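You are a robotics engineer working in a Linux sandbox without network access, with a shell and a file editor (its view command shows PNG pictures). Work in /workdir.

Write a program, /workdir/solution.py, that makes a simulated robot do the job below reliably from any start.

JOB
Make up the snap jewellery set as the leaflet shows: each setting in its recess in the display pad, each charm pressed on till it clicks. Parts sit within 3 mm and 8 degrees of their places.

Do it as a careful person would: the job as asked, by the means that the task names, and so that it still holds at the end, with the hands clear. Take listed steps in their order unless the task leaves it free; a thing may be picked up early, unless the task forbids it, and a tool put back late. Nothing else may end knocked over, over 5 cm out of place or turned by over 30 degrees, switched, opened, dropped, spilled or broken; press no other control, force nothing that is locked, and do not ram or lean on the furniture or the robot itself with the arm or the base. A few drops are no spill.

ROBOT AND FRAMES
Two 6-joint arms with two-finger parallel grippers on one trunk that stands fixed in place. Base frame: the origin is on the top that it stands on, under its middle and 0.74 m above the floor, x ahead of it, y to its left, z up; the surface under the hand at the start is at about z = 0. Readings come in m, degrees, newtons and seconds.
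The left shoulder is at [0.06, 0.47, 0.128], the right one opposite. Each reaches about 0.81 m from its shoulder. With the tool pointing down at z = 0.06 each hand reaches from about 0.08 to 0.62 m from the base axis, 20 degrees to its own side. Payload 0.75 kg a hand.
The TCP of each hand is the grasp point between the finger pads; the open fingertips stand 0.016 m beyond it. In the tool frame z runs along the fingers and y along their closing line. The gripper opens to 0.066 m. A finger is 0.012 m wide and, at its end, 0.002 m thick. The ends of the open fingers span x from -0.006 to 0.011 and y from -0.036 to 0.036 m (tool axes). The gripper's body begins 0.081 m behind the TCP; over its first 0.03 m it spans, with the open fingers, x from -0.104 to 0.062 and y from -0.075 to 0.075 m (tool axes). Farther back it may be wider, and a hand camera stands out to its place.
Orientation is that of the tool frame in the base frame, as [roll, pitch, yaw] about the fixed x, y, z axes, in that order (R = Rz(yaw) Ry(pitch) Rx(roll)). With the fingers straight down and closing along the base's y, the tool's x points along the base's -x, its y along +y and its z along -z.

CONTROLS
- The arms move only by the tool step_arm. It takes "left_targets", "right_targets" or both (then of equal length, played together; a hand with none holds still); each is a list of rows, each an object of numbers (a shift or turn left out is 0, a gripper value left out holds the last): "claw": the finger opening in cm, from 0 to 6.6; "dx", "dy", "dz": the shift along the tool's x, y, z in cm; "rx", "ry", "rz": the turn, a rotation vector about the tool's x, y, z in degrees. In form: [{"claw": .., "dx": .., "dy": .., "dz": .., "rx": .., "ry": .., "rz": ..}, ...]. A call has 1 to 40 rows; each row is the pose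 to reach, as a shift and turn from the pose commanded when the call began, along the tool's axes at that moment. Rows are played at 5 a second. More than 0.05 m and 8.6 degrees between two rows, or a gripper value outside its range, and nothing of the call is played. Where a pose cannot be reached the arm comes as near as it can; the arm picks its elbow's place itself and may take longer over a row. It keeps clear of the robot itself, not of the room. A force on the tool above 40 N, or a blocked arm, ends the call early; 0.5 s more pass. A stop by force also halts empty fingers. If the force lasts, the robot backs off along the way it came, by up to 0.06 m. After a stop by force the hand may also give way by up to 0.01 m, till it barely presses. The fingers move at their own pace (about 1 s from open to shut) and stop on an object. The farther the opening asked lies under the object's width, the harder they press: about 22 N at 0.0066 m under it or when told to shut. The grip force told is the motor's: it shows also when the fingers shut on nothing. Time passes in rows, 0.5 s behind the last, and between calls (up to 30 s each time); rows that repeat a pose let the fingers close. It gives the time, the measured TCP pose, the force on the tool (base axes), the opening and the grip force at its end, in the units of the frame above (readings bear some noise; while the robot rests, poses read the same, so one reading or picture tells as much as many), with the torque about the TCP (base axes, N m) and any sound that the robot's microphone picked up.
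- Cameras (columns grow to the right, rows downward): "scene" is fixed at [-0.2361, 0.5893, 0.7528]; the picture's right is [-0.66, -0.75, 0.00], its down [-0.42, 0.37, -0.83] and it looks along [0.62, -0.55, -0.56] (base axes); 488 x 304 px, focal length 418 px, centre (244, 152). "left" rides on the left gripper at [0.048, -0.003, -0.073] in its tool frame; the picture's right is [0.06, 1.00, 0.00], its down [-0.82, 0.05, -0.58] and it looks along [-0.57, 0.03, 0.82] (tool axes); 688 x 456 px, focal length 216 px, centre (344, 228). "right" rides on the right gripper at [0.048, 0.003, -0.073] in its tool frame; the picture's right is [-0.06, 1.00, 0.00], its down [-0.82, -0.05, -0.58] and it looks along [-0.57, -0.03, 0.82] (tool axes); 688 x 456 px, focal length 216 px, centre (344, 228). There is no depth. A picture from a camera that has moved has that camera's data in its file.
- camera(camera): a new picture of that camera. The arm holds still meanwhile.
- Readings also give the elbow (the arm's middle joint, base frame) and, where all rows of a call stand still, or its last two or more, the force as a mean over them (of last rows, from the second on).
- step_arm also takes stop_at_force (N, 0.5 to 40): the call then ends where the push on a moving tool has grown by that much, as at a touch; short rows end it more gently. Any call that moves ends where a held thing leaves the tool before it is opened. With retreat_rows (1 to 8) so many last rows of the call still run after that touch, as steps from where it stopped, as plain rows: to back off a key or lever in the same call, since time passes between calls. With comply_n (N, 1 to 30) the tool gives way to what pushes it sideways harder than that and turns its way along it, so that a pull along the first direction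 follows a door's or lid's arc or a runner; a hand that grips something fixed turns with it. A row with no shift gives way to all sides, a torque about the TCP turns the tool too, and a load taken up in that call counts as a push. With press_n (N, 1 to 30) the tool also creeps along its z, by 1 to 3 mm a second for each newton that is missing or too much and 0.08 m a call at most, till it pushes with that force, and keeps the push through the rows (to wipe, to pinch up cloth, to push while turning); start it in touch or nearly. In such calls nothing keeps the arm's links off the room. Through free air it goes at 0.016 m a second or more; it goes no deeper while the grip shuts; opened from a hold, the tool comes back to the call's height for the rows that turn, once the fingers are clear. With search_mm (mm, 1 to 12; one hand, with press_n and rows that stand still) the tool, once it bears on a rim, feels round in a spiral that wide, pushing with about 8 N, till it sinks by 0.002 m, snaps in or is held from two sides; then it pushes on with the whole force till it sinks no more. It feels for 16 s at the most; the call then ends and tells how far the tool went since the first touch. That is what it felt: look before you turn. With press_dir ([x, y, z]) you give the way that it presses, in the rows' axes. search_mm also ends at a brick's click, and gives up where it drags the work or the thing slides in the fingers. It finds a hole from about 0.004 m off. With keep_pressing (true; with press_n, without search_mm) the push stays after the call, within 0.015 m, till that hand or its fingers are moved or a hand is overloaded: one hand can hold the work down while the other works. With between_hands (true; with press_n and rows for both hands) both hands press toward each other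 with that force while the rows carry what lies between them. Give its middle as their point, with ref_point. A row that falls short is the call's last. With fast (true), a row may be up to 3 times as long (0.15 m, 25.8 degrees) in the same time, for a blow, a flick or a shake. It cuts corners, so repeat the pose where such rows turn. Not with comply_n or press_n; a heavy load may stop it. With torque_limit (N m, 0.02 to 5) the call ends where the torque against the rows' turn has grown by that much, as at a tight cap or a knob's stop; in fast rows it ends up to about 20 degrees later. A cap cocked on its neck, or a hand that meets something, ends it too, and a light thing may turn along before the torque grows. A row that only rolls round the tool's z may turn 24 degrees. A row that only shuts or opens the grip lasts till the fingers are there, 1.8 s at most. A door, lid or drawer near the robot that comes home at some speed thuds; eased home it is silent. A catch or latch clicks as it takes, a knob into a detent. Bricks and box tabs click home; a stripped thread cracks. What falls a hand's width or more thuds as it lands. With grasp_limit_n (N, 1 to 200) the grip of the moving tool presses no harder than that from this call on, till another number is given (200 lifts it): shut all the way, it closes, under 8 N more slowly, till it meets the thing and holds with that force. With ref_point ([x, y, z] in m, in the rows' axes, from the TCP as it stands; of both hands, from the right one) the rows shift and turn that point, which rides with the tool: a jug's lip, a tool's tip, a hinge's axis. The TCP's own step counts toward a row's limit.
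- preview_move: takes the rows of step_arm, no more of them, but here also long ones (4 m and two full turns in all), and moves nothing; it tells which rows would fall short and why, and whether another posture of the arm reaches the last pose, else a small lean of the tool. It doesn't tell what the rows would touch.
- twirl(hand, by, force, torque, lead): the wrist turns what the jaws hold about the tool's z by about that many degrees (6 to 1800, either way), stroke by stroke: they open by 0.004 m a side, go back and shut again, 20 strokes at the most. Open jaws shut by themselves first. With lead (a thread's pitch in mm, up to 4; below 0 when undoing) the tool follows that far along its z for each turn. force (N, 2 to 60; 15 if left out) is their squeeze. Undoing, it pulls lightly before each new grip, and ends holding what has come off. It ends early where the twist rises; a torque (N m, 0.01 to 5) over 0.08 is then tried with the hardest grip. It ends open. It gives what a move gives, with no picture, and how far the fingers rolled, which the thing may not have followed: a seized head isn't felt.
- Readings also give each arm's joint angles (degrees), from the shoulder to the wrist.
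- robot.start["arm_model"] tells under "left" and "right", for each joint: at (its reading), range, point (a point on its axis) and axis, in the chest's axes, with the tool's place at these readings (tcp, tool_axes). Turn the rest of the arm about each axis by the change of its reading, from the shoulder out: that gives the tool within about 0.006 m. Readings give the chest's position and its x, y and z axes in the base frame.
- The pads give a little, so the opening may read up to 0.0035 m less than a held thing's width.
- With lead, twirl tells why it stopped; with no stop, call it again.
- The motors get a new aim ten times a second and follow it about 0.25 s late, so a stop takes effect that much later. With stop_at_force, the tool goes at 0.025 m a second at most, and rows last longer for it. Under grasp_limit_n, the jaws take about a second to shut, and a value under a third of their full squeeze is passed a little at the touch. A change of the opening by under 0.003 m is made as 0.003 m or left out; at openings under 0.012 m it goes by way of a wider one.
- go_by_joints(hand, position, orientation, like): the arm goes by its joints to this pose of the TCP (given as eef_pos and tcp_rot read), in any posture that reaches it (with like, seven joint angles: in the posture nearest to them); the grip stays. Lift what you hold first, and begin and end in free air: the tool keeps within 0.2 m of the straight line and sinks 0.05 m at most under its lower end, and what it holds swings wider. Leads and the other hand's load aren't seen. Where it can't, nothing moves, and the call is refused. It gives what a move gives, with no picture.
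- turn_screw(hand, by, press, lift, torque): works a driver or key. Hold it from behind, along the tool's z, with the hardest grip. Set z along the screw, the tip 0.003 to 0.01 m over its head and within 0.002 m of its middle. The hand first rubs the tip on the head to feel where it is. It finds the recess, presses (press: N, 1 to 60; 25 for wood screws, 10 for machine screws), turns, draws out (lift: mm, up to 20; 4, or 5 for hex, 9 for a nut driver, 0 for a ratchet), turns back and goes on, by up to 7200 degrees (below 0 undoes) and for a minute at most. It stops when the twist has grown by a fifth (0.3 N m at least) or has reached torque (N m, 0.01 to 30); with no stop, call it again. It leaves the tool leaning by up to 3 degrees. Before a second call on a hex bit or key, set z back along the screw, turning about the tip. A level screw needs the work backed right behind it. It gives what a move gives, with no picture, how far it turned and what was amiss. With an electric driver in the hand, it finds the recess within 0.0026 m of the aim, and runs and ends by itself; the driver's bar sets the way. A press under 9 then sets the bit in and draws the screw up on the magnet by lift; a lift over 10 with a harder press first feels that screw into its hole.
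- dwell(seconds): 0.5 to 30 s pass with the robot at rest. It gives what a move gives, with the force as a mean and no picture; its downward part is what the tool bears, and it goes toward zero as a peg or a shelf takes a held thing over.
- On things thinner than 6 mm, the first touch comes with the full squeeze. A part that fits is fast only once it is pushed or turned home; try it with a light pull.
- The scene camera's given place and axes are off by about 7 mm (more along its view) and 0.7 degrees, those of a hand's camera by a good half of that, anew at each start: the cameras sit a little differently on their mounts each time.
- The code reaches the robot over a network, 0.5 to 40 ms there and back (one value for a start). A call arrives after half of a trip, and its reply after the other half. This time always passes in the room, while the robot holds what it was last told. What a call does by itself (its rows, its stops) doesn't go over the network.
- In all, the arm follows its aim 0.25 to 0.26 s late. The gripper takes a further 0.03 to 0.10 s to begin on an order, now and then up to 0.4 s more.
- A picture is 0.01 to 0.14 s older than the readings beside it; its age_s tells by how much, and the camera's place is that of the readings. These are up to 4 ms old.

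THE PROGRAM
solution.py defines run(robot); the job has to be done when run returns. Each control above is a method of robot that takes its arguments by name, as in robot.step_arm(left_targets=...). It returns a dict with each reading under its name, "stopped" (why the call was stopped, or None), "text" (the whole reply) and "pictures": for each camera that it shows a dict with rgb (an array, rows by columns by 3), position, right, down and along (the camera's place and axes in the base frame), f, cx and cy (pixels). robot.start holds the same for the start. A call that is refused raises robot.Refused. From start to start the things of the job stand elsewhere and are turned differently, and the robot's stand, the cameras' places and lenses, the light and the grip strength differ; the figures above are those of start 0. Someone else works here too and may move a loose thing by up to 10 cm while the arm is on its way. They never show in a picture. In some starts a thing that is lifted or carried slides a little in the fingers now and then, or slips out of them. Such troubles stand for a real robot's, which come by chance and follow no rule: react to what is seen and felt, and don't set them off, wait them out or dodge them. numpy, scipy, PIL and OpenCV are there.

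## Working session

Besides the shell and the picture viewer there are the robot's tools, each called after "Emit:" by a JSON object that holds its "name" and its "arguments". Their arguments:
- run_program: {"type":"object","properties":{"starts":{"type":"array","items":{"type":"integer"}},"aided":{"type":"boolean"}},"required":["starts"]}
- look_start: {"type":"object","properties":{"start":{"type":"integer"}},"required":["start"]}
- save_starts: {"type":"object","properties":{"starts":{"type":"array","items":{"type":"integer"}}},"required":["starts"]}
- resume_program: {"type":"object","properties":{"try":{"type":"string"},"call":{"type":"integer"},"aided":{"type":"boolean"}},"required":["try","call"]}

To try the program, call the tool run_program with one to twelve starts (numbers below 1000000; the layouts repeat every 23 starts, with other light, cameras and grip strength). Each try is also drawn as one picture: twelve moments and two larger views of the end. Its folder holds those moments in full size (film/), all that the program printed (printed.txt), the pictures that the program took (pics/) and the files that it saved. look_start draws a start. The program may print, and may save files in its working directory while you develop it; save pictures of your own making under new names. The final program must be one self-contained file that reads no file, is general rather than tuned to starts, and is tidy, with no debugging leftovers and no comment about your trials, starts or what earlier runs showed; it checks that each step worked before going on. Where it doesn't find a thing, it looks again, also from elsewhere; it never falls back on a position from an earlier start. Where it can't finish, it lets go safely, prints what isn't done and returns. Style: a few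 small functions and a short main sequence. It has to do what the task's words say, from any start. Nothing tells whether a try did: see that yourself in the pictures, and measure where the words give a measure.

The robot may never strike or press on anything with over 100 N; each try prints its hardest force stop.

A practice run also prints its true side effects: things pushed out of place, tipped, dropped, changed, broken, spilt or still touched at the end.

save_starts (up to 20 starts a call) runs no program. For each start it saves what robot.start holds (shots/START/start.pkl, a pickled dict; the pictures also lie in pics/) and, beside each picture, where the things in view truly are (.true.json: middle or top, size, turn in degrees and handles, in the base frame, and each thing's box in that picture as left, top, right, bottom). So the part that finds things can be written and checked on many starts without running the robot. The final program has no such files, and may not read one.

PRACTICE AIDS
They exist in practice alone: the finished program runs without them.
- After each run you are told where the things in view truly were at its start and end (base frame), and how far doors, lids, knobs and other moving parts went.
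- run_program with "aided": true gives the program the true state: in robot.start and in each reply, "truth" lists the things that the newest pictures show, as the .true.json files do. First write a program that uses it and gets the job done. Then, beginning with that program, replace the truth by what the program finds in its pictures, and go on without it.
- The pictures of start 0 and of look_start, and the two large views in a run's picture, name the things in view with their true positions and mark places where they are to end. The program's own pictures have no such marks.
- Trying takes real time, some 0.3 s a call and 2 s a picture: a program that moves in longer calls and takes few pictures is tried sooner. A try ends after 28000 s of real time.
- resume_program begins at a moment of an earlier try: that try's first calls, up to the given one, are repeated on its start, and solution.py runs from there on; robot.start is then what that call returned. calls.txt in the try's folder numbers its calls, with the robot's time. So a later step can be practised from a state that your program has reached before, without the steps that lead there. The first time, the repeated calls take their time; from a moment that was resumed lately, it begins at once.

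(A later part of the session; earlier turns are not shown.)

```bash
cd /workdir && cat src/c_view.py src/d_pad.py
```

```text
# ---------------------------------------------------------------- pictures

# The outline of a finger, in the tool frame, from its inner face.
FINGER = np.array([(-22, 3, -55), (-8.9, 1.9, -8), (-1.7, 0.3, 16.5), (8.7, 0.3, 16.5),
                   (13.5, 11.2, -8), (18, 30, -30), (18, 150, -30), (-22, 150, -55)]) * MM


def camera_pose(picture):
    return from_axes(picture["position"], [picture[k] for k in ("right", "down", "along")])


class View:
    """A hand camera's picture, with the arm's posture at the time."""

    def __init__(self, arm, picture):
        self.arm, self.q, self.width = arm, arm.q, arm.width
        self.tone = cv2.GaussianBlur(np.log(np.float32(picture["rgb"]) + 20), (0, 0), 0.6)
        self.f, self.centre = picture["f"], np.array([picture["cx"], picture["cy"]]) - 0.5
        self.place()

    def place(self):
        """Work out the camera's pose and what the fingers hide, from the arm's known errors."""
        self.tcp = self.arm.tcp(self.q)
        self.pose = self.tcp @ self.arm.eye()
        free = np.zeros(self.tone.shape[:2], np.uint8)
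        free[1:3 * len(free) // 4, 1:-1] = 1
        for side in (-1, 1):
            finger = (FINGER + (0, self.width / 2, 0)) * (1, side, 1)
            cv2.fillPoly(free, [self.project(apply(self.tcp, finger)).round().astype(np.int32)], 0)
        self.free = cv2.erode(free, np.ones((7, 7))).astype(np.float32)

    def without(self, things):
        """This view with the places where these parts show left out."""
        view = copy.copy(self)
        view.free = self.free.copy()
        for thing in things:
            body = np.vstack([apply(thing.pose, 1.1 * thing.shape.points + (0, 0, height))
                              for height in (0, PLATE + STUD)])
            cv2.fillConvexPoly(view.free, cv2.convexHull(self.project(body).astype(np.int32)), 0)
        return view

    def project(self, points, pose=None):
        pose = self.pose if pose is None else pose
        local = (points - pose[:3, 3]) @ pose[:3, :3]
        return local[..., :2] / np.maximum(local[..., 2:], 1e-3) * self.f + self.centre

    def sees(self, points):
        return sample(self.free, self.project(points)) > 0.5

    def profiles(self, pose, points, tangents, offsets):
        """Colour slopes across a model's edges, at pixel offsets from where they would show."""
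        pixels = self.project(apply(pose, points))
        along = self.project(apply(pose, points + 1e-4 * tangents)) - pixels
        along /= norm(along)[:, None] + 1e-12
        across = along[:, ::-1] * (-1, 1)
        spots = pixels[:, None] + offsets[:, None] * across[:, None]
        slopes = sum(sample(self.tone, spots + k * along[:, None] + across[:, None] / 2)
                     - sample(self.tone, spots + k * along[:, None] - across[:, None] / 2)
                     for k in (-1, 0, 1)) / 3
        return pixels, across, slopes

    def edges(self, model, pose, reach):
        """Find a model's edges within `reach` pixels: model points, their pixels and normals."""
        points, tangents, colours = model(apply(inverse(pose), self.pose[:3, 3]))
        seen = self.sees(apply(pose, points))
        offsets = np.arange(-reach, reach + 0.1, 0.5)
        pixels, across, slopes = self.profiles(pose, points, tangents, offsets)
        strength = np.einsum("nkc,nc->nk", slopes, colours)
        best = 1 + np.argmax((strength * np.exp(-0.5 * (offsets / reach) ** 2))[:, 1:-1], 1)
        before, peak, after = (strength[np.arange(len(best)), best + k] for k in (-1, 0, 1))
        shift = offsets[best] + 0.25 * (before - after) / np.minimum(before + after - 2 * peak, -1e-6)
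        good = seen & (peak > 0.035) & (peak >= before) & (peak >= after)
        return points[good], (pixels + shift[:, None] * across)[good], across[good], seen.sum()

    def misses(self, edges, pose, camera=None):
        """How many pixels the found edges lie from those of the model at `pose`."""
        points, pixels, across, _ = edges
        return ((self.project(apply(pose, points), camera) - pixels) * across).sum(1)


def sample(image, pixels):
    """The image's values at an array of pixel positions; zero outside it."""
    grid = np.clip(pixels, -9, 9999).astype(np.float32)
    grid = grid.reshape(-1, grid.shape[-2] if grid.ndim > 1 else 1, 2)
    return cv2.remap(image, grid, None, cv2.INTER_LINEAR).reshape(pixels.shape[:-1] + image.shape[2:])


def refine(views, model, pose, spread, reaches):
    """Fit a model's pose to its edges; returns it with the count and share of edges that agree."""
    change = np.zeros(6)
    for reach in reaches:
        found = [view.edges(model, pose @ frame(change[:3], change[3:]), reach) for view in views]

        def misses(x):
            moved = pose @ frame(x[:3], x[3:])
            return np.concatenate([view.misses(e, moved) for view, e in zip(views, found)])
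        change = robust_fit(misses, change, np.asarray(spread, float), reach / 5)
    pixels_per_mm = views[0].f * MM / norm(views[0].pose[:3, 3] - pose[:3, 3])
    count = (np.abs(misses(change)) < max(0.8, 0.6 * pixels_per_mm)).sum()
    return pose @ frame(change[:3], change[3:]), count, count / max(sum(e[3] for e in found), 1)


# ---------------------------------------------------------------- shapes

def hull(*circles):
    """Points and outward normals round the hull of circles (x, y, radius in mm, anticlockwise)."""
    circles = np.array(circles, float)
    ahead = np.roll(circles, -1, 0)
    gaps = ahead - circles
    sides = np.arctan2(gaps[:, 1], gaps[:, 0]) - np.arccos(-gaps[:, 2] / norm(gaps[:, :2]))
    rim = []
    for circle, following, begin, end in zip(circles, ahead, np.roll(sides, 1), sides):
        sweep = (end - begin) % (2 * np.pi)
        rim += [(*circle, begin + t * sweep) for t in spaced(sweep * circle[2])]
        rim += [(*(circle + t * (following - circle)), end)
                for t in spaced(norm(following[:2] - circle[:2]))]
    x, y, radius, angle = np.transpose(rim)
    normals = np.c_[np.cos(angle), np.sin(angle), 0 * x]
    return (np.c_[x, y, 0 * x] + radius[:, None] * normals) * MM, normals


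def spaced(length):
    count = int(round(length / 2.5))
    return (np.arange(count) + 0.5) / max(count, 1)


def mirrored(*circles):
    """A symmetric outline, from circles whose hull gives its half with positive y."""
    points, normals = hull(*circles)
    keep = (points[:, 1] > 0) & (normals[:, 1] > -0.6)
    return tuple(np.vstack([half[keep], half[keep] * (1, -1, 1)]) for half in (points, normals))


Shape = namedtuple("Shape", "points normals studs grips")
# In mm; a setting's x runs from its round end toward its point. `studs` are in the leaflet's
# order. `grips` (x, y, turn, width) are where the fingers may take the part, the best first.
SETTINGS = {
    "slide": Shape(*mirrored((0, 0, 14), (101, 0, 3), (78, 0, 13)),
                   [(0, 0), (26, 0), (52, 0), (78, 0)],
                   [(x, 0, 0, 28 - x / 39) for x in (41, 26, 56, 12, 70, 2)]),
    "pendant": Shape(*mirrored((0, 0, 14.5), (69.7, 0, 5.1), (52, 0, 12.5)),
                     [(52, 0), (26, 0), (0, 0)], [(x, 0, 0, 29 - x / 13) for x in (27, 14, 42, 2)]),
    "heart": Shape(*mirrored((0, 14.5, 14.4), (39, 0, 3), (25, 0, 13)),
                   [(0, -14.5), (0, 14.5), (25, 0)],
                   [(6.9, -3.9, -33, 53.3), (6.9, 3.9, 33, 53.3), (0, 0, 0, 57.8)]),
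    "earring": Shape(*mirrored((0, 0, 13), (20.9, 0, 5)), [(0, 0)],
                     [(0, 0, turn, 26) for turn in (0, 20, -20)]),
}
CHARM = Shape(*hull((0.01, 0, 9), (0, 0, 9)), [], [(0, 0, turn, 18) for turn in range(0, 180, 15)])
SOCKET = hull((0.01, 0, 3.4), (0, 0, 3.4))
FALLEN = {  # a charm that has been dropped, as seen from above
    "upturned": Shape(*map(np.vstack, zip(CHARM[:2], SOCKET)), [], CHARM.grips),
    "on edge": Shape(*hull((3, 6.5, 2.5), (-3, 6.5, 2.5), (-3, -6.5, 2.5), (3, -6.5, 2.5)),
                     [], [(0, 0, 0, 18)]),
}
PLATE, STUD, STUD_WIDTH, CHARM_TOP = 8 * MM, 4 * MM, 5.3 * MM, 11.7 * MM
FELT, RECESS_DEPTH, RECESS_PLAY = 18 * MM, 3 * MM, 0.8 * MM
FELT_EDGE = hull((79.9, 109.9, 0), (-79.9, 109.9, 0), (-79.9, -109.9, 0), (79.9, -109.9, 0))

# The leaflet, in its order: each setting, its recess on the pad, and the colours of its charms.
Recess = namedtuple("Recess", "kind place colours")
LEAFLET = [
    Recess("slide", flat(52.2 * MM, 6.85 * MM, 0, -np.pi / 2), ("pink", "white", "blue", "pink")),
    Recess("pendant", flat(-52.85 * MM, -2.15 * MM), ("pink", "white", "green")),
    Recess("heart", flat(50.2 * MM, 70 * MM, 0, np.pi), ("blue", "green", "white")),
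    Recess("earring", flat(-45.85 * MM, 60 * MM), ("yellow",)),
    Recess("earring", flat(-45.8 * MM, -64.3 * MM), ("yellow",)),
]
# First every setting goes into its recess, then every charm onto its stud.
Step = namedtuple("Step", "kind recess stud")
STEPS = [Step(recess.kind, number, None) for number, recess in enumerate(LEAFLET)] + [
    Step(colour, number, stud) for number, recess in enumerate(LEAFLET)
    for colour, stud in zip(recess.colours, SETTINGS[recess.kind].studs)]


def contours(shape):
    """Points and tangents of the lines that show on a setting: round its top and its studs."""
    lines = [(shape.points + shape.normals * out * MM + (0, 0, z * MM), shape.normals)
             for out, z in ((-1, 9.2), (0, 8.2))]
    ring = np.array([(np.cos(a), np.sin(a), 0) for a in np.arange(12) * np.pi / 6])
    lines += [((ring * radius + (x, y, z)) * MM, ring)
              for x, y in shape.studs for radius, z in ((1.65, 13.2), (2.65, 11.5))]
    points, normals = (np.vstack(column) for column in zip(*lines))
    return points, np.cross((0, 0, 1), normals)


def pad_model(recesses):
    """The pad's edges as seen from an eye: points, tangents and the colour change across them."""
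    bands = [(*FELT_EDGE, 0.43 * MM, -0.2 * MM, (0.7, 0, -0.7))]
    for kind, place, _ in recesses:
        points, normals = SETTINGS[kind][:2]
        bands.append((apply(place, points + RECESS_PLAY * normals), normals @ place[:3, :3].T,
                      -2.2 * MM, -0.37 * MM, (-0.6, -0.6, -0.6)))

    def model(eye):
        parts = []
        for points, normals, far_height, near_height, colour in bands:
            far = ((eye - points) * normals).sum(1) < 0
            lift = np.where(far, far_height, near_height)[:, None] * np.array([0, 0, 1])
            parts.append((points + lift, np.cross((0, 0, 1), normals),
                          np.tile(colour, (len(points), 1))))
        return tuple(np.vstack(column) for column in zip(*parts))
    return model


def fingers_model(eye):
    """The edges of the open fingers' ends, which show dark against whatever is behind them."""
    points, tangents = [], []
    for side in (-1, 1):
        corners = (FINGER[1:5] + (0, OPEN / 2, 0)) * (1, side, 1)
        for begin, end in zip(corners, corners[1:]):
            points += [begin + t * (end - begin) for t in np.linspace(0.15, 0.85, 60)]
            tangents += [(begin - end) * side / norm(end - begin)] * 60
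    return np.array(points), np.array(tangents), np.full((len(points), 3), 0.6)


# ---------------------------------------------------------------- calibration

def table_grid(low, high, step, height):
    x, y = np.meshgrid(np.arange(low[0], high[0], step), np.arange(low[1], high[1], step),
                       indexing="ij")
    return np.stack([x, y, np.full_like(x, height)], -1)


def find_pad(view, model, near):
    """Search the picture round `near` for the dark blue felt; returns its pose and the fit."""
    step = 3 * MM
    grid = table_grid(near[:2, 3] - 0.3, near[:2, 3] + 0.3, step, FELT)
    tone = sample(view.tone, view.project(grid))
    blue = np.clip((tone[..., 2] - tone[..., 0]) * 8, -1, 1) * view.sees(grid)
    patch = table_grid((-0.165, -0.165), (0.166, 0.166), step, 0)
    guesses = []
    for yaw in yaw_of(near) + np.arange(-30, 31, 5) * DEG:
        beyond = (np.abs(apply(flat(0, 0, 0, -yaw), patch))[..., :2] - (0.08, 0.11)).max(-1)
        kernel = np.where(beyond < 0, 1, np.where(beyond < 0.025, -1, 0)).astype(np.float32)
        score = cv2.filter2D(blue, -1, kernel, borderType=cv2.BORDER_CONSTANT)
        guesses.append((score.max(), flat(*grid.reshape(-1, 3)[score.argmax()], yaw)))
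    guesses.sort(key=lambda guess: -guess[0])
    fits = [refine([view], model, guess, [0.03] * 3 + [0.1] * 3, (14, 9, 6, 4, 2))
            for _, guess in guesses[:3]]
    return max(fits, key=lambda fit: fit[1])


def sight_fingers(views):
    """The fingers' edges, from the mean of several pictures, in which nothing else stays put."""
    view = copy.copy(views[0])
    view.tone, view.free = np.mean([v.tone for v in views], 0), np.ones_like(view.free)
    return view, view.edges(fingers_model, view.tcp, 8), None


def fit_errors(arm, sightings):
    """Find the arm's errors from views, each with the edges found of the pad or the fingers."""
    def misses(errors):
        arm.errors = errors
        tools = [arm.tcp(view.q) for view, _, _ in sightings]
        return np.concatenate([view.misses(edges, tool if pad is None else pad, tool @ arm.eye())
                               for (view, edges, pad), tool in zip(sightings, tools)])
    errors = arm.errors
    for scale in (30, 5, 1):
        errors = robust_fit(misses, errors, ERROR_SPREAD / 4, scale)
    miss = np.median(np.abs(misses(errors)))
    for view, _, _ in sightings:
        view.place()
    return miss
```

```bash
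cd /workdir && cat src/e_room.py src/f_find.py src/g_bench.py
```

```text
# ---------------------------------------------------------------- room to move

SLOPE = frame(turn=(0, 36 * DEG, 0))  # of a leaflet's face
BOARD = SLOPE @ frame((0.15, 0, 0.165)), (0.15, 0.215, 0.165)  # a leaflet and what is behind it
# Where the hand must not go, as boxes (pose, half sizes) measured from the pad: the strip in
# which the leaflet may stand, the walls, the bench's near edge, and the next workplace's things.
FURNITURE = [
    (flat(0.12, 0) @ BOARD[0], (0.15, 0.35, 0.165)),
    (flat(0.87, 0), (0.5, 2, 2)),
    (flat(0, -0.957), (2, 0.5, 2)),
    (flat(-0.87, 0), (0.5, 2, 0.005)),
    (flat(-0.04, 0.347), (0.056, 0.058, 0.045)),
    (flat(0.063, 0.372), (0.012, 0.067, 0.045)),
    (flat(0.118, 0.43), (0.012, 0.042, 0.045)),
    (flat(0, 0.62), (0.17, 0.18, 0.07)),
    (flat(0.17, 0.562) @ BOARD[0], BOARD[1]),
]


def hand_points(width):
    """Points on the outside of the fingers, the gripper's body and the camera (tool frame)."""
    sections = ((3, 16.9, -3, 9), (5.5, 8, -6, 11), (8.5, 0, -8, 12), (15, -14, -14, 15),
                (23, -30, -21, 20), (27, -50, -27, 29))
    finger = [(x, width / 2 / MM + y, z) for thickness, z, back, front in sections
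              for x in (back, (back + front) / 2, front) for y in (0, thickness)]
    body = [(-104, 35, -83), (-104, 35, -128), (-22, 75, -70), (22, 75, -70), (-30, 75, -105),
            (30, 75, -105), (62, 12, -75), (48, 12, -66), (45, 45, -200), (-45, 45, -200)]
    points = np.array(finger + body) * MM
    return np.vstack([points, points * (1, -1, 1)])


def octagon(centre, apothem, height):
    return [(flat(centre[0], centre[1], 0, k * np.pi / 4), (apothem, 0.414 * apothem, height))
            for k in range(4)]


def robot_boxes(arms):
    """The robot's own stand and the feet of its arms, with the room that it keeps round them."""
    base = arms[0].base()
    boxes = octagon(base[:, 3], 0.053, 0.04)
    boxes += [(base, (0.04, 0.04, 0.1)), (base @ flat(-0.04, 0), (0.065, 0.025, 1))]
    for arm in arms:
        centre = apply(base, arm.pivots[1])
        boxes += octagon(centre, 0.104, 0.07) + octagon(centre, 0.055, 0.17)
    return boxes


def distances(points, boxes):
    """How far each point is from the nearest of the boxes; negative inside one."""
    least = np.ones(np.shape(points)[:-1])
    for pose, half in boxes:
        beyond = np.abs((points - pose[:3, 3]) @ pose[:3, :3]) - half
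        least = np.minimum(least, norm(np.maximum(beyond, 0)) + np.minimum(beyond.max(-1), 0))
    return least


def clearance(poses, points, boxes):
    """How near the tool's points come to the boxes over several poses."""
    return distances(np.vstack([apply(pose, points) for pose in poses]), boxes).min()


# ---------------------------------------------------------------- finding the parts

# Log colours become (red - green, blue - green, brightness); in these terms, how a charm's
# body differs from the flower printed on it.
TO_DYE = np.array([(1, 0, 0), (-1, -1, 0.4), (0, 1, 0)], np.float32)
DYES = {colour: np.float32(dye) / norm(np.float32(dye)) for colour, dye in {
    "pink": (0.42, 0.17, -0.21), "white": (-0.27, -0.02, 0.18), "blue": (-0.19, 0.32, -0.22),
    "green": (-0.33, -0.2, -0.13), "yellow": (0.09, -0.5, -0.07)}.items()}
AROUND = np.c_[np.cos(np.arange(8) * np.pi / 4), np.sin(np.arange(8) * np.pi / 4)]
# The panels printed on the leaflet: place across and up its face, half height (mm), darkness.
PANELS = [(-154, 69, 31, 2), (-52, 76, 26, 2), (51, 64, 27, 1), (149, 48, 35, 1),
          (-153, 200, 55, 1), (-49, 198, 27, 1), (55, 197, 26, 1), (158, 197, 26, 2)]
TIP_COST = 0.045 / MM  # one picture tells little of height and tilt, so they need good evidence


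def fuse(views, grid, measure):
    """The mean of `measure` over top views on a grid, favouring steep and near cameras."""
    total, weights = 0, 1e-9
    for view in views:
        sight = view.pose[:3, 3] - grid
        weight = (view.sees(grid) * sight[..., 2] ** 6 / norm(sight) ** 8).astype(np.float32)
        total = total + weight[..., None] * measure(sample(view.tone, view.project(grid)))
        weights = weights + weight
    return (total / weights[..., None]).astype(np.float32)


def edge_directions(top):
    """Per pixel, the doubled angle of the edge there as a vector, of length 1 if it is strong."""
    along_x, along_y = (cv2.Sobel(top, -1, *order, scale=1 / 8) for order in ((0, 1), (1, 0)))
    xx, yy, xy = ((a * b).sum(-1) for a, b in ((along_x,) * 2, (along_y,) * 2, (along_x, along_y)))
    return np.stack([xx - yy, 2 * xy], -1) / (xx + yy + 0.04 ** 2)[..., None]


def match_outline(directions, shape, step):
    """For each pixel, how well the outline fits with its origin there, and at which yaw."""
    margin = int(0.11 / step)
    padded = np.pad(directions, ((margin, margin), (margin, margin), (0, 0)))
    layers = [padded @ np.float32([np.cos(a), np.sin(a)]) for a in np.arange(12) * np.pi / 6]
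    rows, columns = directions.shape[:2]
    best, best_yaw = np.zeros((2, rows, columns), np.float32)
    thin = slice(None, None, len(shape.points) // 45 + 1)
    for yaw in np.arange(0, 2 * np.pi, 2.5 * MM / norm(shape.points).max()):
        cells = np.round(apply(flat(0, 0, 0, yaw), shape.points[thin]) / step).astype(int) + margin
        angles = np.arctan2(shape.normals[thin, 1], shape.normals[thin, 0]) + yaw
        score = np.zeros_like(best)
        for (i, j, _), layer in zip(cells, np.round(angles * 12 / np.pi).astype(int) % 12):
            score += layers[layer][i:i + rows, j:j + columns]
        score /= len(cells)
        best_yaw[score > best] = yaw
        np.maximum(best, score, out=best)
    return best, best_yaw


def flower_contrast(dye, step):
    """Per pixel, the dye at eight places round it, where a charm's body would be, less its own."""
    soft = cv2.GaussianBlur(dye, (0, 0), 0.6 * MM / step)
    middle = cv2.GaussianBlur(dye, (0, 0), 1.4 * MM / step)
    return np.stack([cv2.warpAffine(soft, np.c_[np.eye(2), way * 6.2 * MM / step], dye.shape[1::-1],
                                    borderMode=cv2.BORDER_REPLICATE) - middle for way in AROUND])


def flower_score(contrast, colour):
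    """High where the contrast is that of this colour all the way round."""
    along, mean = np.sort(contrast @ DYES[colour], 0), contrast.mean(0)
    return along[:4].mean(0) - norm(mean - along.mean(0)[..., None] * DYES[colour])


def peaks(score, least, count):
    """The indices of the highest local maxima."""
    found = np.argwhere((score >= cv2.dilate(score, np.ones((9, 9)))) & (score > least))
    return sorted(map(tuple, found), key=lambda index: -score[index])[:count]


def locate_charm(view, colour, pose, reach):
    """The pose of a charm within `reach` of `pose` and at its height, from its flower; or None."""
    step, half = 0.4 * MM, np.full(2, reach + 8 * MM)
    local = table_grid(-half, half, step, 0)
    grid = apply(pose, local + (0, 0, CHARM_TOP))
    dye = sample(view.tone, view.project(grid)) @ TO_DYE
    score = flower_score(flower_contrast(dye, step), colour) * view.sees(grid)
    found = [local[index] for index in peaks(score, 0.06, 50) if norm(local[index]) < reach]
    if not found:
        return None
    middle, tint = found[0], dye @ DYES[colour]
    for _ in range(6):
        radius = norm(local - middle)
        petals = np.median(tint[radius < 3.2 * MM])
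        body = np.median(tint[(radius > 5 * MM) & (radius < 6.5 * MM)])
        weight = np.clip(2.5 * (body - tint) / max(body - petals, 0.05) - 0.75, 0, 1)
        weight = np.where(radius < 2 * MM, 1, weight) * np.clip((5.6 * MM - radius) / MM, 0, 1)
        middle = np.average(local.reshape(-1, 3), 0, weight.ravel())
    return pose @ frame(middle)


def locate_fallen(views, point):
    """How a fallen charm near `point` lies, and its pose; or None."""
    step, fits = 0.7 * MM, []
    grid = table_grid(point[:2] - 0.022, point[:2] + 0.022, step, point[2])
    directions = fuse(views, grid + (0, 0, CHARM_TOP), edge_directions)
    for kind, shape in FALLEN.items():
        score, yaw = match_outline(directions, shape, step)
        fits += [(score[index], kind, flat(*grid[index], yaw[index])) for index in peaks(score, 0.58, 1)]
        trace("      fallen", kind, score.max().round(2))
    if not fits:
        return None
    _, kind, pose = max(fits, key=lambda fit: fit[0])
    upright = kind == "upturned" and any(locate_charm(view, colour, pose, 4 * MM) is not None
                                         for view in views for colour in DYES)
    return None if upright else (kind, pose)


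def locate_setting(view, shape, pose, pivot, reaches):
    """Shift and turn a setting about `pivot` till its lines lie on ridges of contrast.

    `reaches` limit the search along x, y and the line of sight, and about x, y and z.
    Returns the pose, or None if its outline or its studs do not show.
    """
    points, tangents = contours(shape)
    sight = apply(inverse(pivot), view.pose[:3, 3])
    levers = np.abs(apply(inverse(pivot) @ pose, points)).max(0)
    units = np.diag([1, 1, 1, 2 / levers[1], 2 / levers[0], 1 / levers.max()])
    units[2, :3] = 2 * sight / sight[2]
    change, seen = np.zeros(6), view.sees(apply(pose, points))

    def moved(x):
        return pivot @ frame(x[:3], x[3:]) @ inverse(pivot) @ pose
    if seen.mean() < 0.25:
        return None
    points, tangents = points[seen], tangents[seen]
    wide = np.ceil(np.array(reaches) / np.diag(units) / (0.7 * MM)).astype(int)
    first = wide * (1, 1, 0, 0, 0, 1) if np.prod(2 * wide + 1) > 20000 else wide
    for step, counts in [(0.7 * MM, first)] + [(s * MM, np.minimum(2 * wide, 2))
                                               for s in (0.6, 0.4, 0.25, 0.15)]:
        grid = np.array(list(itertools.product(*[range(-c, c + 1) for c in counts])))
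        margin = int(3 * counts.max() * step * view.f / norm(sight)) + 6
        pixels, across, slopes = view.profiles(moved(change), points, tangents,
                                               np.arange(-margin, margin + 0.1, 0.25))
        ridges = norm(slopes) / (gaussian_filter1d(norm(slopes), 8, axis=1) + 0.03)
        shifts = [((view.project(apply(moved(change + step * unit), points)) - pixels)
                   * across).sum(1) for unit in units]
        cells = np.clip(np.round((grid @ shifts + margin) * 4), 0, 8 * margin).astype(int)
        hits = ridges[np.arange(len(points)), cells]
        tipped = (np.abs(change + step * grid @ units) / np.diag(units))[:, 2:5].sum(1)
        scores = hits.mean(1) - TIP_COST * tipped
        weights = np.exp((scores - scores.max()) / 0.004)
        change += step * (weights @ grid / weights.sum()) @ units
    best, studs = hits[scores.argmax()], points[:, 2] > PLATE + STUD / 2
    there = best[~studs].mean() > 0.7 and (studs.sum() < 12 or best[studs].mean() > 0.45)
    trace("      fit", round(best[~studs].mean(), 2), round(best[studs].sum() / max(studs.sum(), 1), 2), round(seen.mean(), 2))
    return moved(change) if there else None


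def locate_leaflet(view, near):
    """The middle of the leaflet's foot, from the pattern of its panels; or None."""
    y, height = (a.ravel() for a in np.meshgrid(np.arange(-204, 205, 12), np.arange(6, 250, 12)))
    face = apply(SLOPE, np.c_[0 * y, y, height] * MM)
    shade = sum(-dark * (np.abs(y - panel_y) < 42) * (np.abs(height - middle) < half)
                for panel_y, middle, half, dark in PANELS)

    def likeness(points):
        pixels = view.project(points)
        seen = sample(view.free, pixels)
        count = seen.sum(1, keepdims=True) + 1e-6
        a, b = (seen * (v - (seen * v).sum(1, keepdims=True) / count)
                for v in (sample(view.tone, pixels)[..., 1], shade))
        return (a * b).sum(1) / (norm(a) * norm(b) + 1) * np.sqrt(count[:, 0] / len(shade))
    for reach, step in (((0.1, 0.2), 0.012), ((0.012, 0.012), 0.003)):
        spots, fits = table_grid(-np.array(reach), np.add(reach, 1e-6), step, 0).reshape(-1, 1, 3), []
        for yaw in np.arange(-5, 6) * step / 0.25:
            scores = likeness(apply(near, spots + apply(flat(0, 0, 0, yaw), face)))
            fits.append((scores.max(), near @ flat(*spots[scores.argmax(), 0], yaw)))
        score, near = max(fits, key=lambda fit: fit[0])
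    trace("   leaflet", round(score, 2), near[:2, 3].round(3), round(yaw_of(near) / DEG, 1))
    return near if score > 0.42 else None


# ---------------------------------------------------------------- what lies where

# How far to search for a setting: along x, y and the line of sight, and about x, y and z.
LYING = (8 * MM, 8 * MM, 0, 0, 0, 6 * DEG)
ON_RECESS = (6 * MM, 6 * MM, 2 * MM, 6 * DEG, 6 * DEG, 6 * DEG)
IN_RECESS = (2 * MM, 2 * MM, 0, 0, 0, 2 * DEG)
IN_HAND = (10 * MM, 0, 4 * MM, 0, 12 * DEG, 0)
SCAN_STEP = 1.4 * MM


class Thing:
    """A setting or a charm (known by its colour, or by how it fell), with its underside's pose."""

    def __init__(self, kind, pose):
        self.kind, self.pose, self.shape = kind, pose, {**SETTINGS, **FALLEN}.get(kind, CHARM)
        self.held, self.width = None, None  # its pose in the tool frame and its width there

    def rim(self):
        return apply(self.pose, self.shape.points)

    def middle(self):
        return self.rim().mean(0)

    def box(self):
        height = PLATE + STUD / 4 if self.kind in SETTINGS else CHARM_TOP
        low, high = self.shape.points.min(0), self.shape.points.max(0) + (0, 0, height)
        return self.pose @ frame((low + high) / 2), (high - low) / 2

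    def covers(self, grid):
        """Which cells of a scan's grid lie under it or right beside it."""
        cells = np.round((self.rim() - grid[0, 0])[:, 1::-1] / SCAN_STEP).astype(np.int32)
        inside = cv2.fillConvexPoly(np.zeros(grid.shape[:2], np.uint8), cv2.convexHull(cells), 1)
        return cv2.dilate(inside, np.ones((5, 5))) > 0

    def sight(self, view, reaches=LYING, pivot=None):
        """Correct its pose from a picture; False if it does not show near there."""
        if self.kind in FALLEN:
            return locate_fallen([view], self.pose[:3, 3]) is not None
        if self.kind in DYES:
            pose = locate_charm(view, self.kind, self.pose, np.mean(reaches[:2]))
        else:
            if pivot is None:
                pivot = self.pose @ frame(self.shape.points.mean(0) + (0, 0, PLATE))
            pose = locate_setting(view, self.shape, self.pose, pivot, reaches)
        self.pose = self.pose if pose is None else pose
        return pose is not None


class Bench:
    """The pad, the furniture round it, the loose parts and the steps that are done."""

    def __init__(self, pad, arms):
        self.pad, self.floor = pad, raised(pad, -FELT)
        self.furniture = [(self.floor @ pose, half) for pose, half in FURNITURE] + robot_boxes(arms)
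        self.loose, self.done, self.failed_grips = [], {}, []
        self.trouble_spot, self.odd_spots, self.examined = pad[:3, 3], [], []

    def to_do(self):
        return [step for step in STEPS if step not in self.done]

    def mounted(self, charms_only=False):
        return [thing for step, thing in self.done.items() if step.stud or not charms_only]

    def pad_edges(self):
        return pad_model([LEAFLET[step.recess] for step in self.to_do() if not step.stud])

    def missing(self, kind):
        """How many parts of this kind have yet to be found."""
        return sum(s.kind == kind for s in self.to_do()) - sum(t.kind == kind for t in self.loose)

    def boxes(self, but=()):
        """Everything that the hand must not touch, the bench top aside."""
        return (self.furniture + [(self.pad @ frame((0, 0, -FELT / 2)), (0.0865, 0.1165, FELT / 2))]
                + [thing.box() for thing in self.loose + self.mounted() if thing not in but])

    def move_pad(self, pose):
        for thing in self.mounted():
            thing.pose = pose @ inverse(self.pad) @ thing.pose
        self.pad = pose

    def sight_leaflet(self, view):
        foot = locate_leaflet(view, self.floor @ flat(0.16, 0))
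        if foot is not None:
            self.furniture[0] = foot @ BOARD[0], BOARD[1]

    def surface(self, points):
        """The points moved up or down onto the bench top, the pad's felt or a seated setting."""
        on_pad = (np.abs(apply(inverse(self.pad), points)[..., :2]) < (0.086, 0.116)).all(-1)
        points = np.concatenate([points[..., :2], FELT * on_pad[..., None]], -1)
        on_setting = distances(points, [thing.box() for thing in self.mounted()]) < 0
        points[on_setting, 2] += PLATE - RECESS_DEPTH
        return points

    def confirm(self, thing, views):
        """Whether a part shows by itself in one of the nearest views that nothing blocks."""
        top = thing.middle() + (0, 0, CHARM_TOP)
        clear = [view for view in views if view.sees(top[None])[0]
                 and distances(np.linspace(top, view.pose[:3, 3], 30), self.furniture).min() > 0]
        clear.sort(key=lambda view: norm(view.pose[:3, 3] - top))
        return any(thing.sight(view) for view in clear[:3])

    def scan(self, views, low, high):
        """Find anew the loose parts between two corners, and spots that may be missing charms."""
        grid = self.surface(table_grid(low - 0.05, high + 0.05, SCAN_STEP, 0))
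        self.loose = [thing for thing in self.loose if (thing.middle()[:2] < low).any()
                      or (thing.middle()[:2] > high).any()]
        known = self.furniture + [thing.box() for thing in self.loose + self.mounted()]
        free = distances(grid + (0, 0, 5 * MM), known) > 2 * MM
        directions = fuse(views, grid + (0, 0, PLATE), edge_directions)
        dye = fuse(views, grid + (0, 0, CHARM_TOP), lambda tone: tone @ TO_DYE)
        contrast = flower_contrast(dye, SCAN_STEP)
        # Against the felt a setting's tip can pass for a flower, so there it must be round too.
        roundness = cv2.dilate(match_outline(directions, CHARM, SCAN_STEP)[0], np.ones((3, 3)))
        plausible = (roundness > 0.6) | (grid[..., 2] == 0)
        for kind in filter(self.missing, [*SETTINGS, *DYES]):
            if kind in SETTINGS:
                score, yaw = match_outline(directions * free[..., None], SETTINGS[kind], SCAN_STEP)
            else:
                score, yaw = flower_score(contrast, kind) * plausible, np.zeros(free.shape)
            for index in peaks(score * free, 0.6 if kind in SETTINGS else 0.12, 12):
                thing = Thing(kind, flat(*grid[index], yaw[index]))
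                if self.missing(kind) and free[index] and self.confirm(thing, views):
                    self.loose.append(thing)
                    free &= ~thing.covers(grid)
                    trace("   found", thing.kind, thing.pose[:3, 3].round(3), round(float(score[index]), 2))
        self.odd_spots = []
        if any(map(self.missing, DYES)):
            self.note_odd_spots(grid, directions * free[..., None], free)

    def note_odd_spots(self, grid, directions, free):
        """Note where a fallen charm may lie; less so on the pad and where it was sought before."""
        score = np.max([match_outline(directions, shape, SCAN_STEP)[0]
                        for shape in (CHARM, FALLEN["on edge"])], 0) - 0.18 * (grid[..., 2] > 0)
        for spot in self.examined:
            score -= 0.06 * (norm(grid - spot) < 0.02)
        self.odd_spots = [grid[index] for index in peaks(score * free, 0.5, 4)]
        trace("   odd", [(grid[i][:2].round(3).tolist(), round(float(score[i]), 2)) for i in peaks(score * free, 0.5, 4)])
```

```bash
cd /workdir && cat src/h_move.py src/i_pick.py
```

```text
# ---------------------------------------------------------------- moving about

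TUCKED = np.array([0, -5, 100, 0, 85, 0]) * DEG
HOVER = 0.06
STRETCH = 0.58  # plans keep the wrist this near the shoulder, to leave room for corrections
BENCH_TOP = (frame((0, 0, -1)), (2, 2, 1))
# Where to look for the parts, measured from the pad, and then from the arm's own foot.
SURVEY = [(-0.13, -0.27), (0.03, -0.27), (0.17, -0.27), (0.12, -0.04), (0.17, 0.22), (0.03, 0.26),
          (-0.02, 0.14), (-0.18, 0.22), (-0.27, 0.1), (-0.13, -0.03), (-0.28, -0.1)]
BY_THE_FOOT = [(0, 0.11), (0.085, 0.07), (0.105, -0.04)]
# Looks at the pad that bring out an arm's errors: distance, roll, sideways lean, forward lean.
CALIBRATION = [(0.16, 35, 0, 0), (0.12, 95, 0, 0), (0.12, 0, 0, 22), (0.12, 0, 22, 0),
               (0.1, 0, 0, -13), (0.12, 0, -22, 0), (0.12, -85, 0, 0), (0.07, -25, 0, 0)]


def routes(start, goal):
    """Ways between two postures: straight, then ever more drawn in, then by way of TUCKED."""
    t = np.linspace(0, 1, 21)[1:, None]
    line = start + (3 * t ** 2 - 2 * t ** 3) * (goal - start)
    bow = np.sqrt(4 * t * (1 - t)) * (TUCKED - line) * (0, 1, 1, 1, 1, 0)
    for share in (0, 0.1, 0.2, 0.35, 0.5, 0.75, 1):
        yield line + share * bow
    stops = [start, np.r_[TUCKED[:5], start[5]], np.r_[TUCKED[:5], goal[5]], goal]
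    yield np.vstack([a + t * (b - a) for a, b in zip(stops, stops[1:])])


def travel(arm, bench, goal, claw=None):
    """Go to a posture by the most direct route that stays clear."""
    if goal is None:
        raise Mishap("the place is out of reach")
    if not arm.anchored:
        arm.anchor()
    points, boxes = hand_points(max(arm.width, claw or 0)), bench.boxes() + [BENCH_TOP]
    if arm.load:
        points = np.vstack([points, apply(arm.load.held, arm.load.shape.points[::4])])
    ends, tried = clearance([arm.tcp(), arm.tcp(goal)], points, boxes), []
    for path in routes(arm.q, goal):
        tried.append((clearance([arm.tcp(q) for q in path], points, boxes), path))
        if tried[-1][0] > min(0.025, ends - 3 * MM):
            break
    room, path = max(tried, key=lambda route: route[0])
    trace_route(len(tried), len(path), room, ends)
    if room < min(0, ends) - 8 * MM:
        raise Mishap("there is no clear way to go")
    arm.move(*path, claw=claw, pace=0.025 if arm.load else 0.04)
    if np.abs(arm.q - goal).max() > 3 * DEG:
        arm.lose_aim("the arm fell short")


def back_off(arm, distance=HOVER):
    """Draw the hand back along its fingers, as far as the arm can."""
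    for share in (1, 0.6, 0.3):
        goal = arm.solve(arm.tcp() @ frame((0, 0, -distance * share)))
        if goal is not None:
            return arm.move(goal, pace=0.015)


def park(arm, bench):
    """Draw the arm back to its own side, if it is not there."""
    if abs(arm.q[0]) > 15 * DEG or arm.tcp()[2, 3] < 0.12:
        travel(arm, bench, TUCKED, claw=OPEN)


def viewpoint(arm, bench, point, distance, roll=0, side=0, lean=0):
    """A posture that shows `point` ahead of the fingers, leant as little as will do; or None."""
    x, y, _ = point - apply(arm.base(), arm.pivots[1])
    for extra in (0, 8, -8, 16, -16, 24, -24, 32, 40, 48):
        pose = (tool_pose(point, np.arctan2(y, x), (lean + extra) * DEG, side * DEG)
                @ flat(0, 0, 0, roll * DEG) @ frame((-0.03, 0, -distance)))
        if clearance([pose], hand_points(OPEN), bench.boxes() + [BENCH_TOP]) > 0.03:
            q = arm.solve(pose, STRETCH + 0.01)
            if q is not None:
                return q
    return None


def look_from(arm, bench, postures):
    """Pictures from those of the postures that the arm can take."""
    views = []
    for q in postures:
        if q is not None:
            try:
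                travel(arm, bench, q, claw=OPEN)
                views.append(arm.look())
            except Mishap:
                continue
    return views


def sight_pad(view, bench):
    """The pad's pose in this picture, tracked from where it was or searched for; or None."""
    model = bench.pad_edges()
    pose, count, share = refine([view], model, bench.pad, [0.03] * 3 + [0.1] * 3, (14, 9, 6, 4, 2))
    if share < 0.6:
        pose, count, share = find_pad(view, model, bench.pad)
    return pose if share > 0.6 and count > 120 else None


def calibrate(arm, bench, distance_added=0.0):
    """Measure the arm's errors from looks at the pad."""
    sightings = []
    for distance, roll, side, lean in [(0.24, 0, 0, 0)] + CALIBRATION:
        q = viewpoint(arm, bench, bench.pad[:3, 3], distance + distance_added, roll, side, lean)
        for view in look_from(arm, bench, [q]):
            pose = sight_pad(view, bench)
            if pose is not None:
                sightings.append((view, view.edges(bench.pad_edges(), pose, 2), bench.pad))
                fit_errors(arm, sightings)
    if len(sightings) >= 4:
        fingers = sight_fingers([view for view, _, _ in sightings])
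        miss = fit_errors(arm, sightings + [fingers])
        arm.calibrated = miss < 0.6
        trace("calib", arm.side, len(sightings), round(miss, 2))
    return arm.calibrated


def survey(arm, bench, roll=0):
    """Look over the whole bench for the loose parts; again, turned, if some do not show."""
    foot, views = flat(*apply(arm.base(), arm.pivots[1])[:2]), []
    points = [apply(origin, (x, y, 0)) for origin, spots in ((bench.floor, SURVEY), (foot, BY_THE_FOOT))
              for x, y in spots]
    for turn in (roll, roll + 50):
        views += look_from(arm, bench, [viewpoint(arm, bench, p, 0.22, turn, lean=-8) for p in points])
        if views:
            bench.scan(views, bench.floor[:2, 3] - 0.4, bench.floor[:2, 3] + (0.3, 0.4))
        if not any(map(bench.missing, [*SETTINGS, *DYES])):
            return


def look_round(arm, bench, point):
    """Look for the loose parts near one point, from several sides."""
    points = bench.surface(point + np.array([(-0.05, 0, 0), (0.03, 0.05, 0), (0.03, -0.05, 0)]))
    views = look_from(arm, bench, [viewpoint(arm, bench, p, 0.17, roll)
                                   for p, roll in zip(points, (0, 40, -40))])
    if views:
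        bench.scan(views, point[:2] - 0.13, point[:2] + 0.13)


# ---------------------------------------------------------------- picking up and putting down

Plan = namedtuple("Plan", "arm hold width direct")  # `direct`: fit for assembly, not just to move it
SPARE = 12 * MM  # how much wider than a part the fingers open for it


def hold_for(grip, flip, lean=0.0, height=4.2 * MM):
    """The tool's pose in a part's frame, the fingertips `height` above what the part lies on."""
    x, y, turn, width = grip
    # A stud is too short for the middle of leant fingertips, so it goes by their low corner.
    corner = np.clip(lean / (5 * DEG), -4, 4) * MM * (width * MM <= STUD_WIDTH)
    point = (x * MM, y * MM, height + (5 * MM - abs(corner)) * abs(np.sin(lean)))
    return tool_pose(point, turn * DEG + flip, lean) @ frame(-PADS - (corner, 0, 0))


def room_at(arm, pose, width, boxes):
    """The clearance for coming down to a tool pose, up to 12 mm; -1 if it is out of reach."""
    hover, points = pose @ frame((0, 0, -HOVER)), hand_points(min(width, OPEN))
    room = min(clearance([pose, raised(pose, 0.015)], points, boxes),
               clearance([hover], hand_points(OPEN), boxes), 12 * MM)
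    if room < 0 or clearance([pose], points[points[:, 2] < -0.02], [BENCH_TOP]) < 8 * MM:
        return -1
    return -1 if any(arm.solve(p, STRETCH) is None for p in (pose, hover)) else room


def grips_for(thing):
    """The ways to take a part: cost, grip, the fingertips' height, and if it is fit for assembly.

    A part that is only to be moved is taken lower, or, where there is no room, by a stud.
    """
    on_bench = thing.pose[2, 3] < FELT / 2  # on the pad, its height is not known well enough
    for rank, grip in enumerate(thing.shape.grips):
        if thing.kind in SETTINGS:
            yield 2 * rank, grip, RECESS_DEPTH + 1.2 * MM, on_bench
            yield 2 * rank + 10, grip, 1.8 * MM, False
        else:
            yield 0, grip, 3.2 * MM, on_bench
            yield 10, grip, (1.8 if on_bench else 3.2) * MM, False
    for (x, y), turn in itertools.product(thing.shape.studs, range(0, 180, 20)):
        yield 70, (x, y, turn, STUD_WIDTH / MM), PLATE, False


def plan_grip(arms, bench, thing, target):
    """The best arm and grip for a part: upright, roomy, by the right arm, and not yet failed."""
    options = [(cost + abs(lean) + 25 * (arm is not arms[0]), arm, grip, flip, lean * DEG, height, fit)
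               for cost, grip, height, fit in grips_for(thing) for arm in arms for flip in (0, np.pi)
               for lean in (0, 7, -7, 14, -14, 22, -22, 30, -30, 38, -38)
               if not fit or arm is arms[0] and abs(lean) < 15]
    boxes, least, best = bench.boxes(but=[thing]), np.inf, None
    for cost, arm, grip, flip, lean, height, fit in sorted(options, key=lambda option: option[0]):
        if cost > least:
            break
        hold, width = hold_for(grip, flip, lean, height), grip[3] * MM
        room = room_at(arm, thing.pose @ hold, width + SPARE, boxes)
        if room < 0 or (fit and target is not None
                        and room_at(arm, target @ hold, width + SPARE, boxes) < 2 * MM):
            continue
        cost += np.interp(room / MM, (0, 3, 12), (70, 27, 0))
        cost += 0.5 * abs(arm.solve(thing.pose @ hold)[5])
        for failed in bench.failed_grips:
            change = inverse(failed) @ thing.pose @ hold
            cost += 30 * (norm(turn_of(change)) < 35 * DEG and norm(change[:3, 3]) < 12 * MM)
        if cost < least:
            least, best = cost, Plan(arm, hold, width, fit)
    if best is None:
        raise Mishap("there is no way to grip it")
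    return best


def pick_up(bench, thing, plan):
    """Take a loose part off the bench and note how it sits in the hand."""
    arm, bench.trouble_spot = plan.arm, thing.middle()
    bench.failed_grips.append(thing.pose @ plan.hold)
    travel(arm, bench, arm.solve(thing.pose @ plan.hold @ frame((0, 0, -HOVER))), claw=OPEN)
    if not thing.sight(arm.look()):
        raise Mishap("it is no longer there")
    goal = thing.pose @ plan.hold
    arm.line_up(goal, 0.016, 1.2 * MM, claw=plan.width + SPARE)
    arm.land(goal[:3, 3], 0.9 * MM if thing.kind in SETTINGS else 1.3 * MM)
    arm.grip(0)
    if not -4 * MM < arm.width - plan.width < 2 * MM:
        raise Mishap("the fingers did not close on it")
    view = arm.look()
    centring = frame((0, -apply(inverse(view.tcp), goal[:3, 3])[1], 0))
    thing.pose = level(view.tcp @ centring @ inverse(view.tcp) @ thing.pose, thing.pose[2, 3])
    if not thing.sight(view) and thing.kind in SETTINGS:
        raise Mishap("it does not show between the fingers")
    thing.held, thing.width = inverse(view.tcp) @ thing.pose, plan.width
    trace("   grip", round((arm.width - plan.width) / MM, 1), (apply(thing.held @ plan.hold, (0, 0, 0)) / MM).round(1))
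    bench.loose.remove(thing)
    bench.failed_grips.clear()
    arm.load = thing
    back_off(arm)


def check_hold(view, thing):
    """See how the part sits in the fingers now; False if it does not show there."""
    before = thing.held
    thing.pose = view.tcp @ thing.held
    there = thing.sight(view, IN_HAND, view.tcp @ frame(PADS))
    thing.held = inverse(view.tcp) @ thing.pose
    change = frame(-PADS) @ thing.held @ inverse(before) @ frame(PADS)
    trace("   held", (change[:3, 3] / MM).round(1), (turn_of(change) / DEG).round(1))
    return there and view.width > thing.width - 4 * MM


def let_go(arm, bench, pose, rise=HOVER):
    """Open the fingers, leaving the part at `pose`, and draw the hand back."""
    thing, arm.load = arm.load, None
    thing.pose, bench.trouble_spot = pose, pose[:3, 3]
    bench.loose.append(thing)
    arm.grip(thing.width + 8 * MM)
    back_off(arm, rise)


def handy(right, thing, pose, boxes, room):
    """Whether the right arm could go on with a part that is left at `pose`."""
    if thing.kind in FALLEN:
        return all(tipping_poses(right, thing.kind, flat(x, y) @ pose, boxes, room)
                   for x, y in itertools.product((5 * MM, -5 * MM), repeat=2))
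    grip = thing.shape.grips[0]
    return any(room_at(right, pose @ hold_for(grip, flip), grip[3] * MM + SPARE, boxes) > room
               for flip in (0, np.pi))


def staging_place(arm, right, bench):
    """A free place near by where this arm can leave its part, if possible a handy one."""
    spots = apply(bench.floor, table_grid((-0.22, -0.32), (0.14, 0.27), 0.02, 0).reshape(-1, 3))
    boxes, thing, others = bench.boxes(), arm.load, []
    reach = norm((spots - apply(right.base(), right.pivots[1]))[:, :2])
    spots = spots[(reach > 0.25) & (reach < 0.54) & (distances(spots, boxes) > 0.025)]
    spots = spots[np.argsort(norm(spots - thing.pose[:3, 3]))]
    turns = (0,) if thing.kind == "upturned" else (0, 30, -30, 60, -60, 90, -90)
    for gap, spot, turn in itertools.product((0.02, 0.008), spots, turns):
        pose = flat(*spot, yaw_of(thing.pose) + turn * DEG) @ flat(-thing.shape.grips[0][0] * MM, 0)
        if (distances(apply(pose, thing.shape.points), boxes).min() > gap
                and room_at(arm, pose @ inverse(thing.held), thing.width + SPARE, boxes) > gap / 2):
            if handy(right, thing, pose, boxes, gap / 2):
                return pose
            others.append(pose)
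    if not others:
        raise Mishap("there is no free place to put it down")
    return others[0]


def put_down(arm, bench, pose):
    """Leave the held part at a pose."""
    thing = arm.load
    travel(arm, bench, arm.solve(pose @ inverse(thing.held) @ frame((0, 0, -HOVER))))
    check_hold(arm.look(), thing)
    goal = pose @ inverse(thing.held)
    arm.line_up(goal, 0.016, 2 * MM)
    arm.lower(goal[:3, 3], push=2 * MM)
    let_go(arm, bench, level(arm.tcp() @ thing.held, pose[2, 3]))


def take(arms, bench, thing, target=None):
    """Pick a part up with the arm that suits, the other out of the way; returns the plan."""
    right, left = arms
    plan = plan_grip(arms, bench, thing, target)
    trace(thing.kind, plan.arm.side, plan.direct, round(np.arccos(-plan.hold[2, 2]) / DEG), round(plan.width / MM), thing.pose[:3, 3].round(3))
    if plan.arm is left and not left.calibrated:
        park(right, bench)
        if not calibrate(left, bench, 0.05):
            raise Mishap("the left camera did not find the pad")
        plan = plan_grip(arms, bench, thing, target)
    park(right if plan.arm is left else left, bench)
    pick_up(bench, thing, plan)
    return plan


def fetch(arms, bench, kind, target):
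    """Get a part of this kind into the right hand, by way of a better place if it lies badly."""
    for _ in range(4):
        things = [thing for thing in bench.loose if thing.kind == kind]
        if not things:
            raise Mishap("it was not found")
        thing = min(things, key=lambda t: norm((t.pose - bench.pad)[:2, 3]))
        plan = take(arms, bench, thing, target)
        if plan.direct:
            return thing
        put_down(plan.arm, bench, staging_place(plan.arm, arms[0], bench))
    raise Mishap("it could not be brought within reach")


# ---------------------------------------------------------------- righting a fallen charm

# For a quarter turn: how far the hand leans each way, and where the fingertips take the charm
# and leave it (ahead of its middle and above the bench, in mm).
TIPPING = {"upturned": (42 * DEG, (0, 6), (0, 11.5)), "on edge": (33 * DEG, (2, 6.8), (0, 7.5))}
TIPPING_OPENING = 0.036


def tipping_poses(arm, kind, pose, boxes, room):
    """The tool's poses that tip a charm along its x (any way, if upturned); None without room."""
    lean, first, last = TIPPING[kind]
    way = [(first, lean), *(((0, 30), lean * k / 2) for k in (2, 1, 0, -1, -2)), (last, -lean)]
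    options = []
    for turn, flip in itertools.product(range(0, 360 if kind == "upturned" else 1, 20), (0, 1)):
        poses = [pose @ flat(0, 0, 0, turn * DEG) @ flat(ahead * MM, 0, height * MM)
                 @ tool_pose((0, 0, 0), flip * np.pi, (-1) ** flip * angle + 2 * DEG) @ frame(-PADS)
                 for (ahead, height), angle in way]
        if all(room_at(arm, p, TIPPING_OPENING, boxes) > room for p in poses):
            strain = np.abs([arm.solve(p)[[2, 3, 5]] for p in poses]) / np.radians((138, 65, 160))
            options.append((strain.max(), poses))
    strain, poses = min(options, key=lambda option: option[0], default=(1, None))
    return poses if strain < 1 and pose[2, 3] < FELT / 2 else None


def tip_over(arm, bench, poses):
    """Take a charm with the hand leant far back, and leave it with the hand leant far forward."""
    first, *turning, last = poses
    travel(arm, bench, arm.solve(raised(first, 0.04)), claw=OPEN)
    arm.line_up(first, 0.016, 1.2 * MM, claw=TIPPING_OPENING)
    arm.land(first[:3, 3], 1.3 * MM)
    arm.grip(0)
    trace("   tipping", arm.width)
    taken = arm.width > 8 * MM
    if taken:
        arm.move(*map(arm.solve, turning), pace=0.015)
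        arm.line_up(last, 0.016, 2 * MM)
        arm.land(last[:3, 3], 2 * MM)
    arm.grip(TIPPING_OPENING)
    back_off(arm)
    return taken


def examine(arms, bench, spot):
    """Look closely at an odd spot; if a fallen charm lies there, tip it till it is upright."""
    (right, left), heading = arms, 0.0
    bench.examined.append(spot)
    for _ in range(7):
        park(left, bench)
        bench.trouble_spot = spot
        views = look_from(right, bench, [viewpoint(right, bench, spot, 0.08, r) for r in (0, 50)])
        if views:
            bench.scan(views, spot[:2] - 0.02, spot[:2] + 0.02)
        near = [odd for odd in bench.odd_spots if norm(odd - spot) < 0.04]
        found = locate_fallen(views, near[0]) if views and near else None
        if found is None:
            return
        charm = Thing(*found)
        if np.cos(yaw_of(charm.pose) - heading) < 0:  # keep turning it the same way round
            charm.pose = charm.pose @ flat(0, 0, 0, np.pi)
        poses = tipping_poses(right, charm.kind, charm.pose, bench.boxes(), 3 * MM)
        trace("!!! fallen", found[0], found[1][:3, 3].round(3), round(yaw_of(charm.pose) / DEG), poses is not None)
        if poses is None:
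            bench.loose.append(charm)
            arm = take(arms, bench, charm).arm
            put_down(arm, bench, staging_place(arm, right, bench))
            heading = yaw_of(charm.pose)
        elif tip_over(right, bench, poses):
            heading = np.arctan2(*(poses[0] - poses[-1])[1::-1, 2])
        else:
            return
        spot = charm.pose[:3, 3]


def search(arms, bench, kind, roll, anew):
    """Make sure of a loose part of this kind: at odd spots first, then over the whole bench."""
    for everywhere in (False, True):
        if everywhere and (anew or not any(thing.kind == kind for thing in bench.loose)):
            park(arms[1], bench)
            survey(arms[0], bench, roll)
        spots, bench.odd_spots = bench.odd_spots, []
        for spot in spots:
            if any(map(bench.missing, DYES)):
                examine(arms, bench, spot)
        bench.odd_spots = []
```

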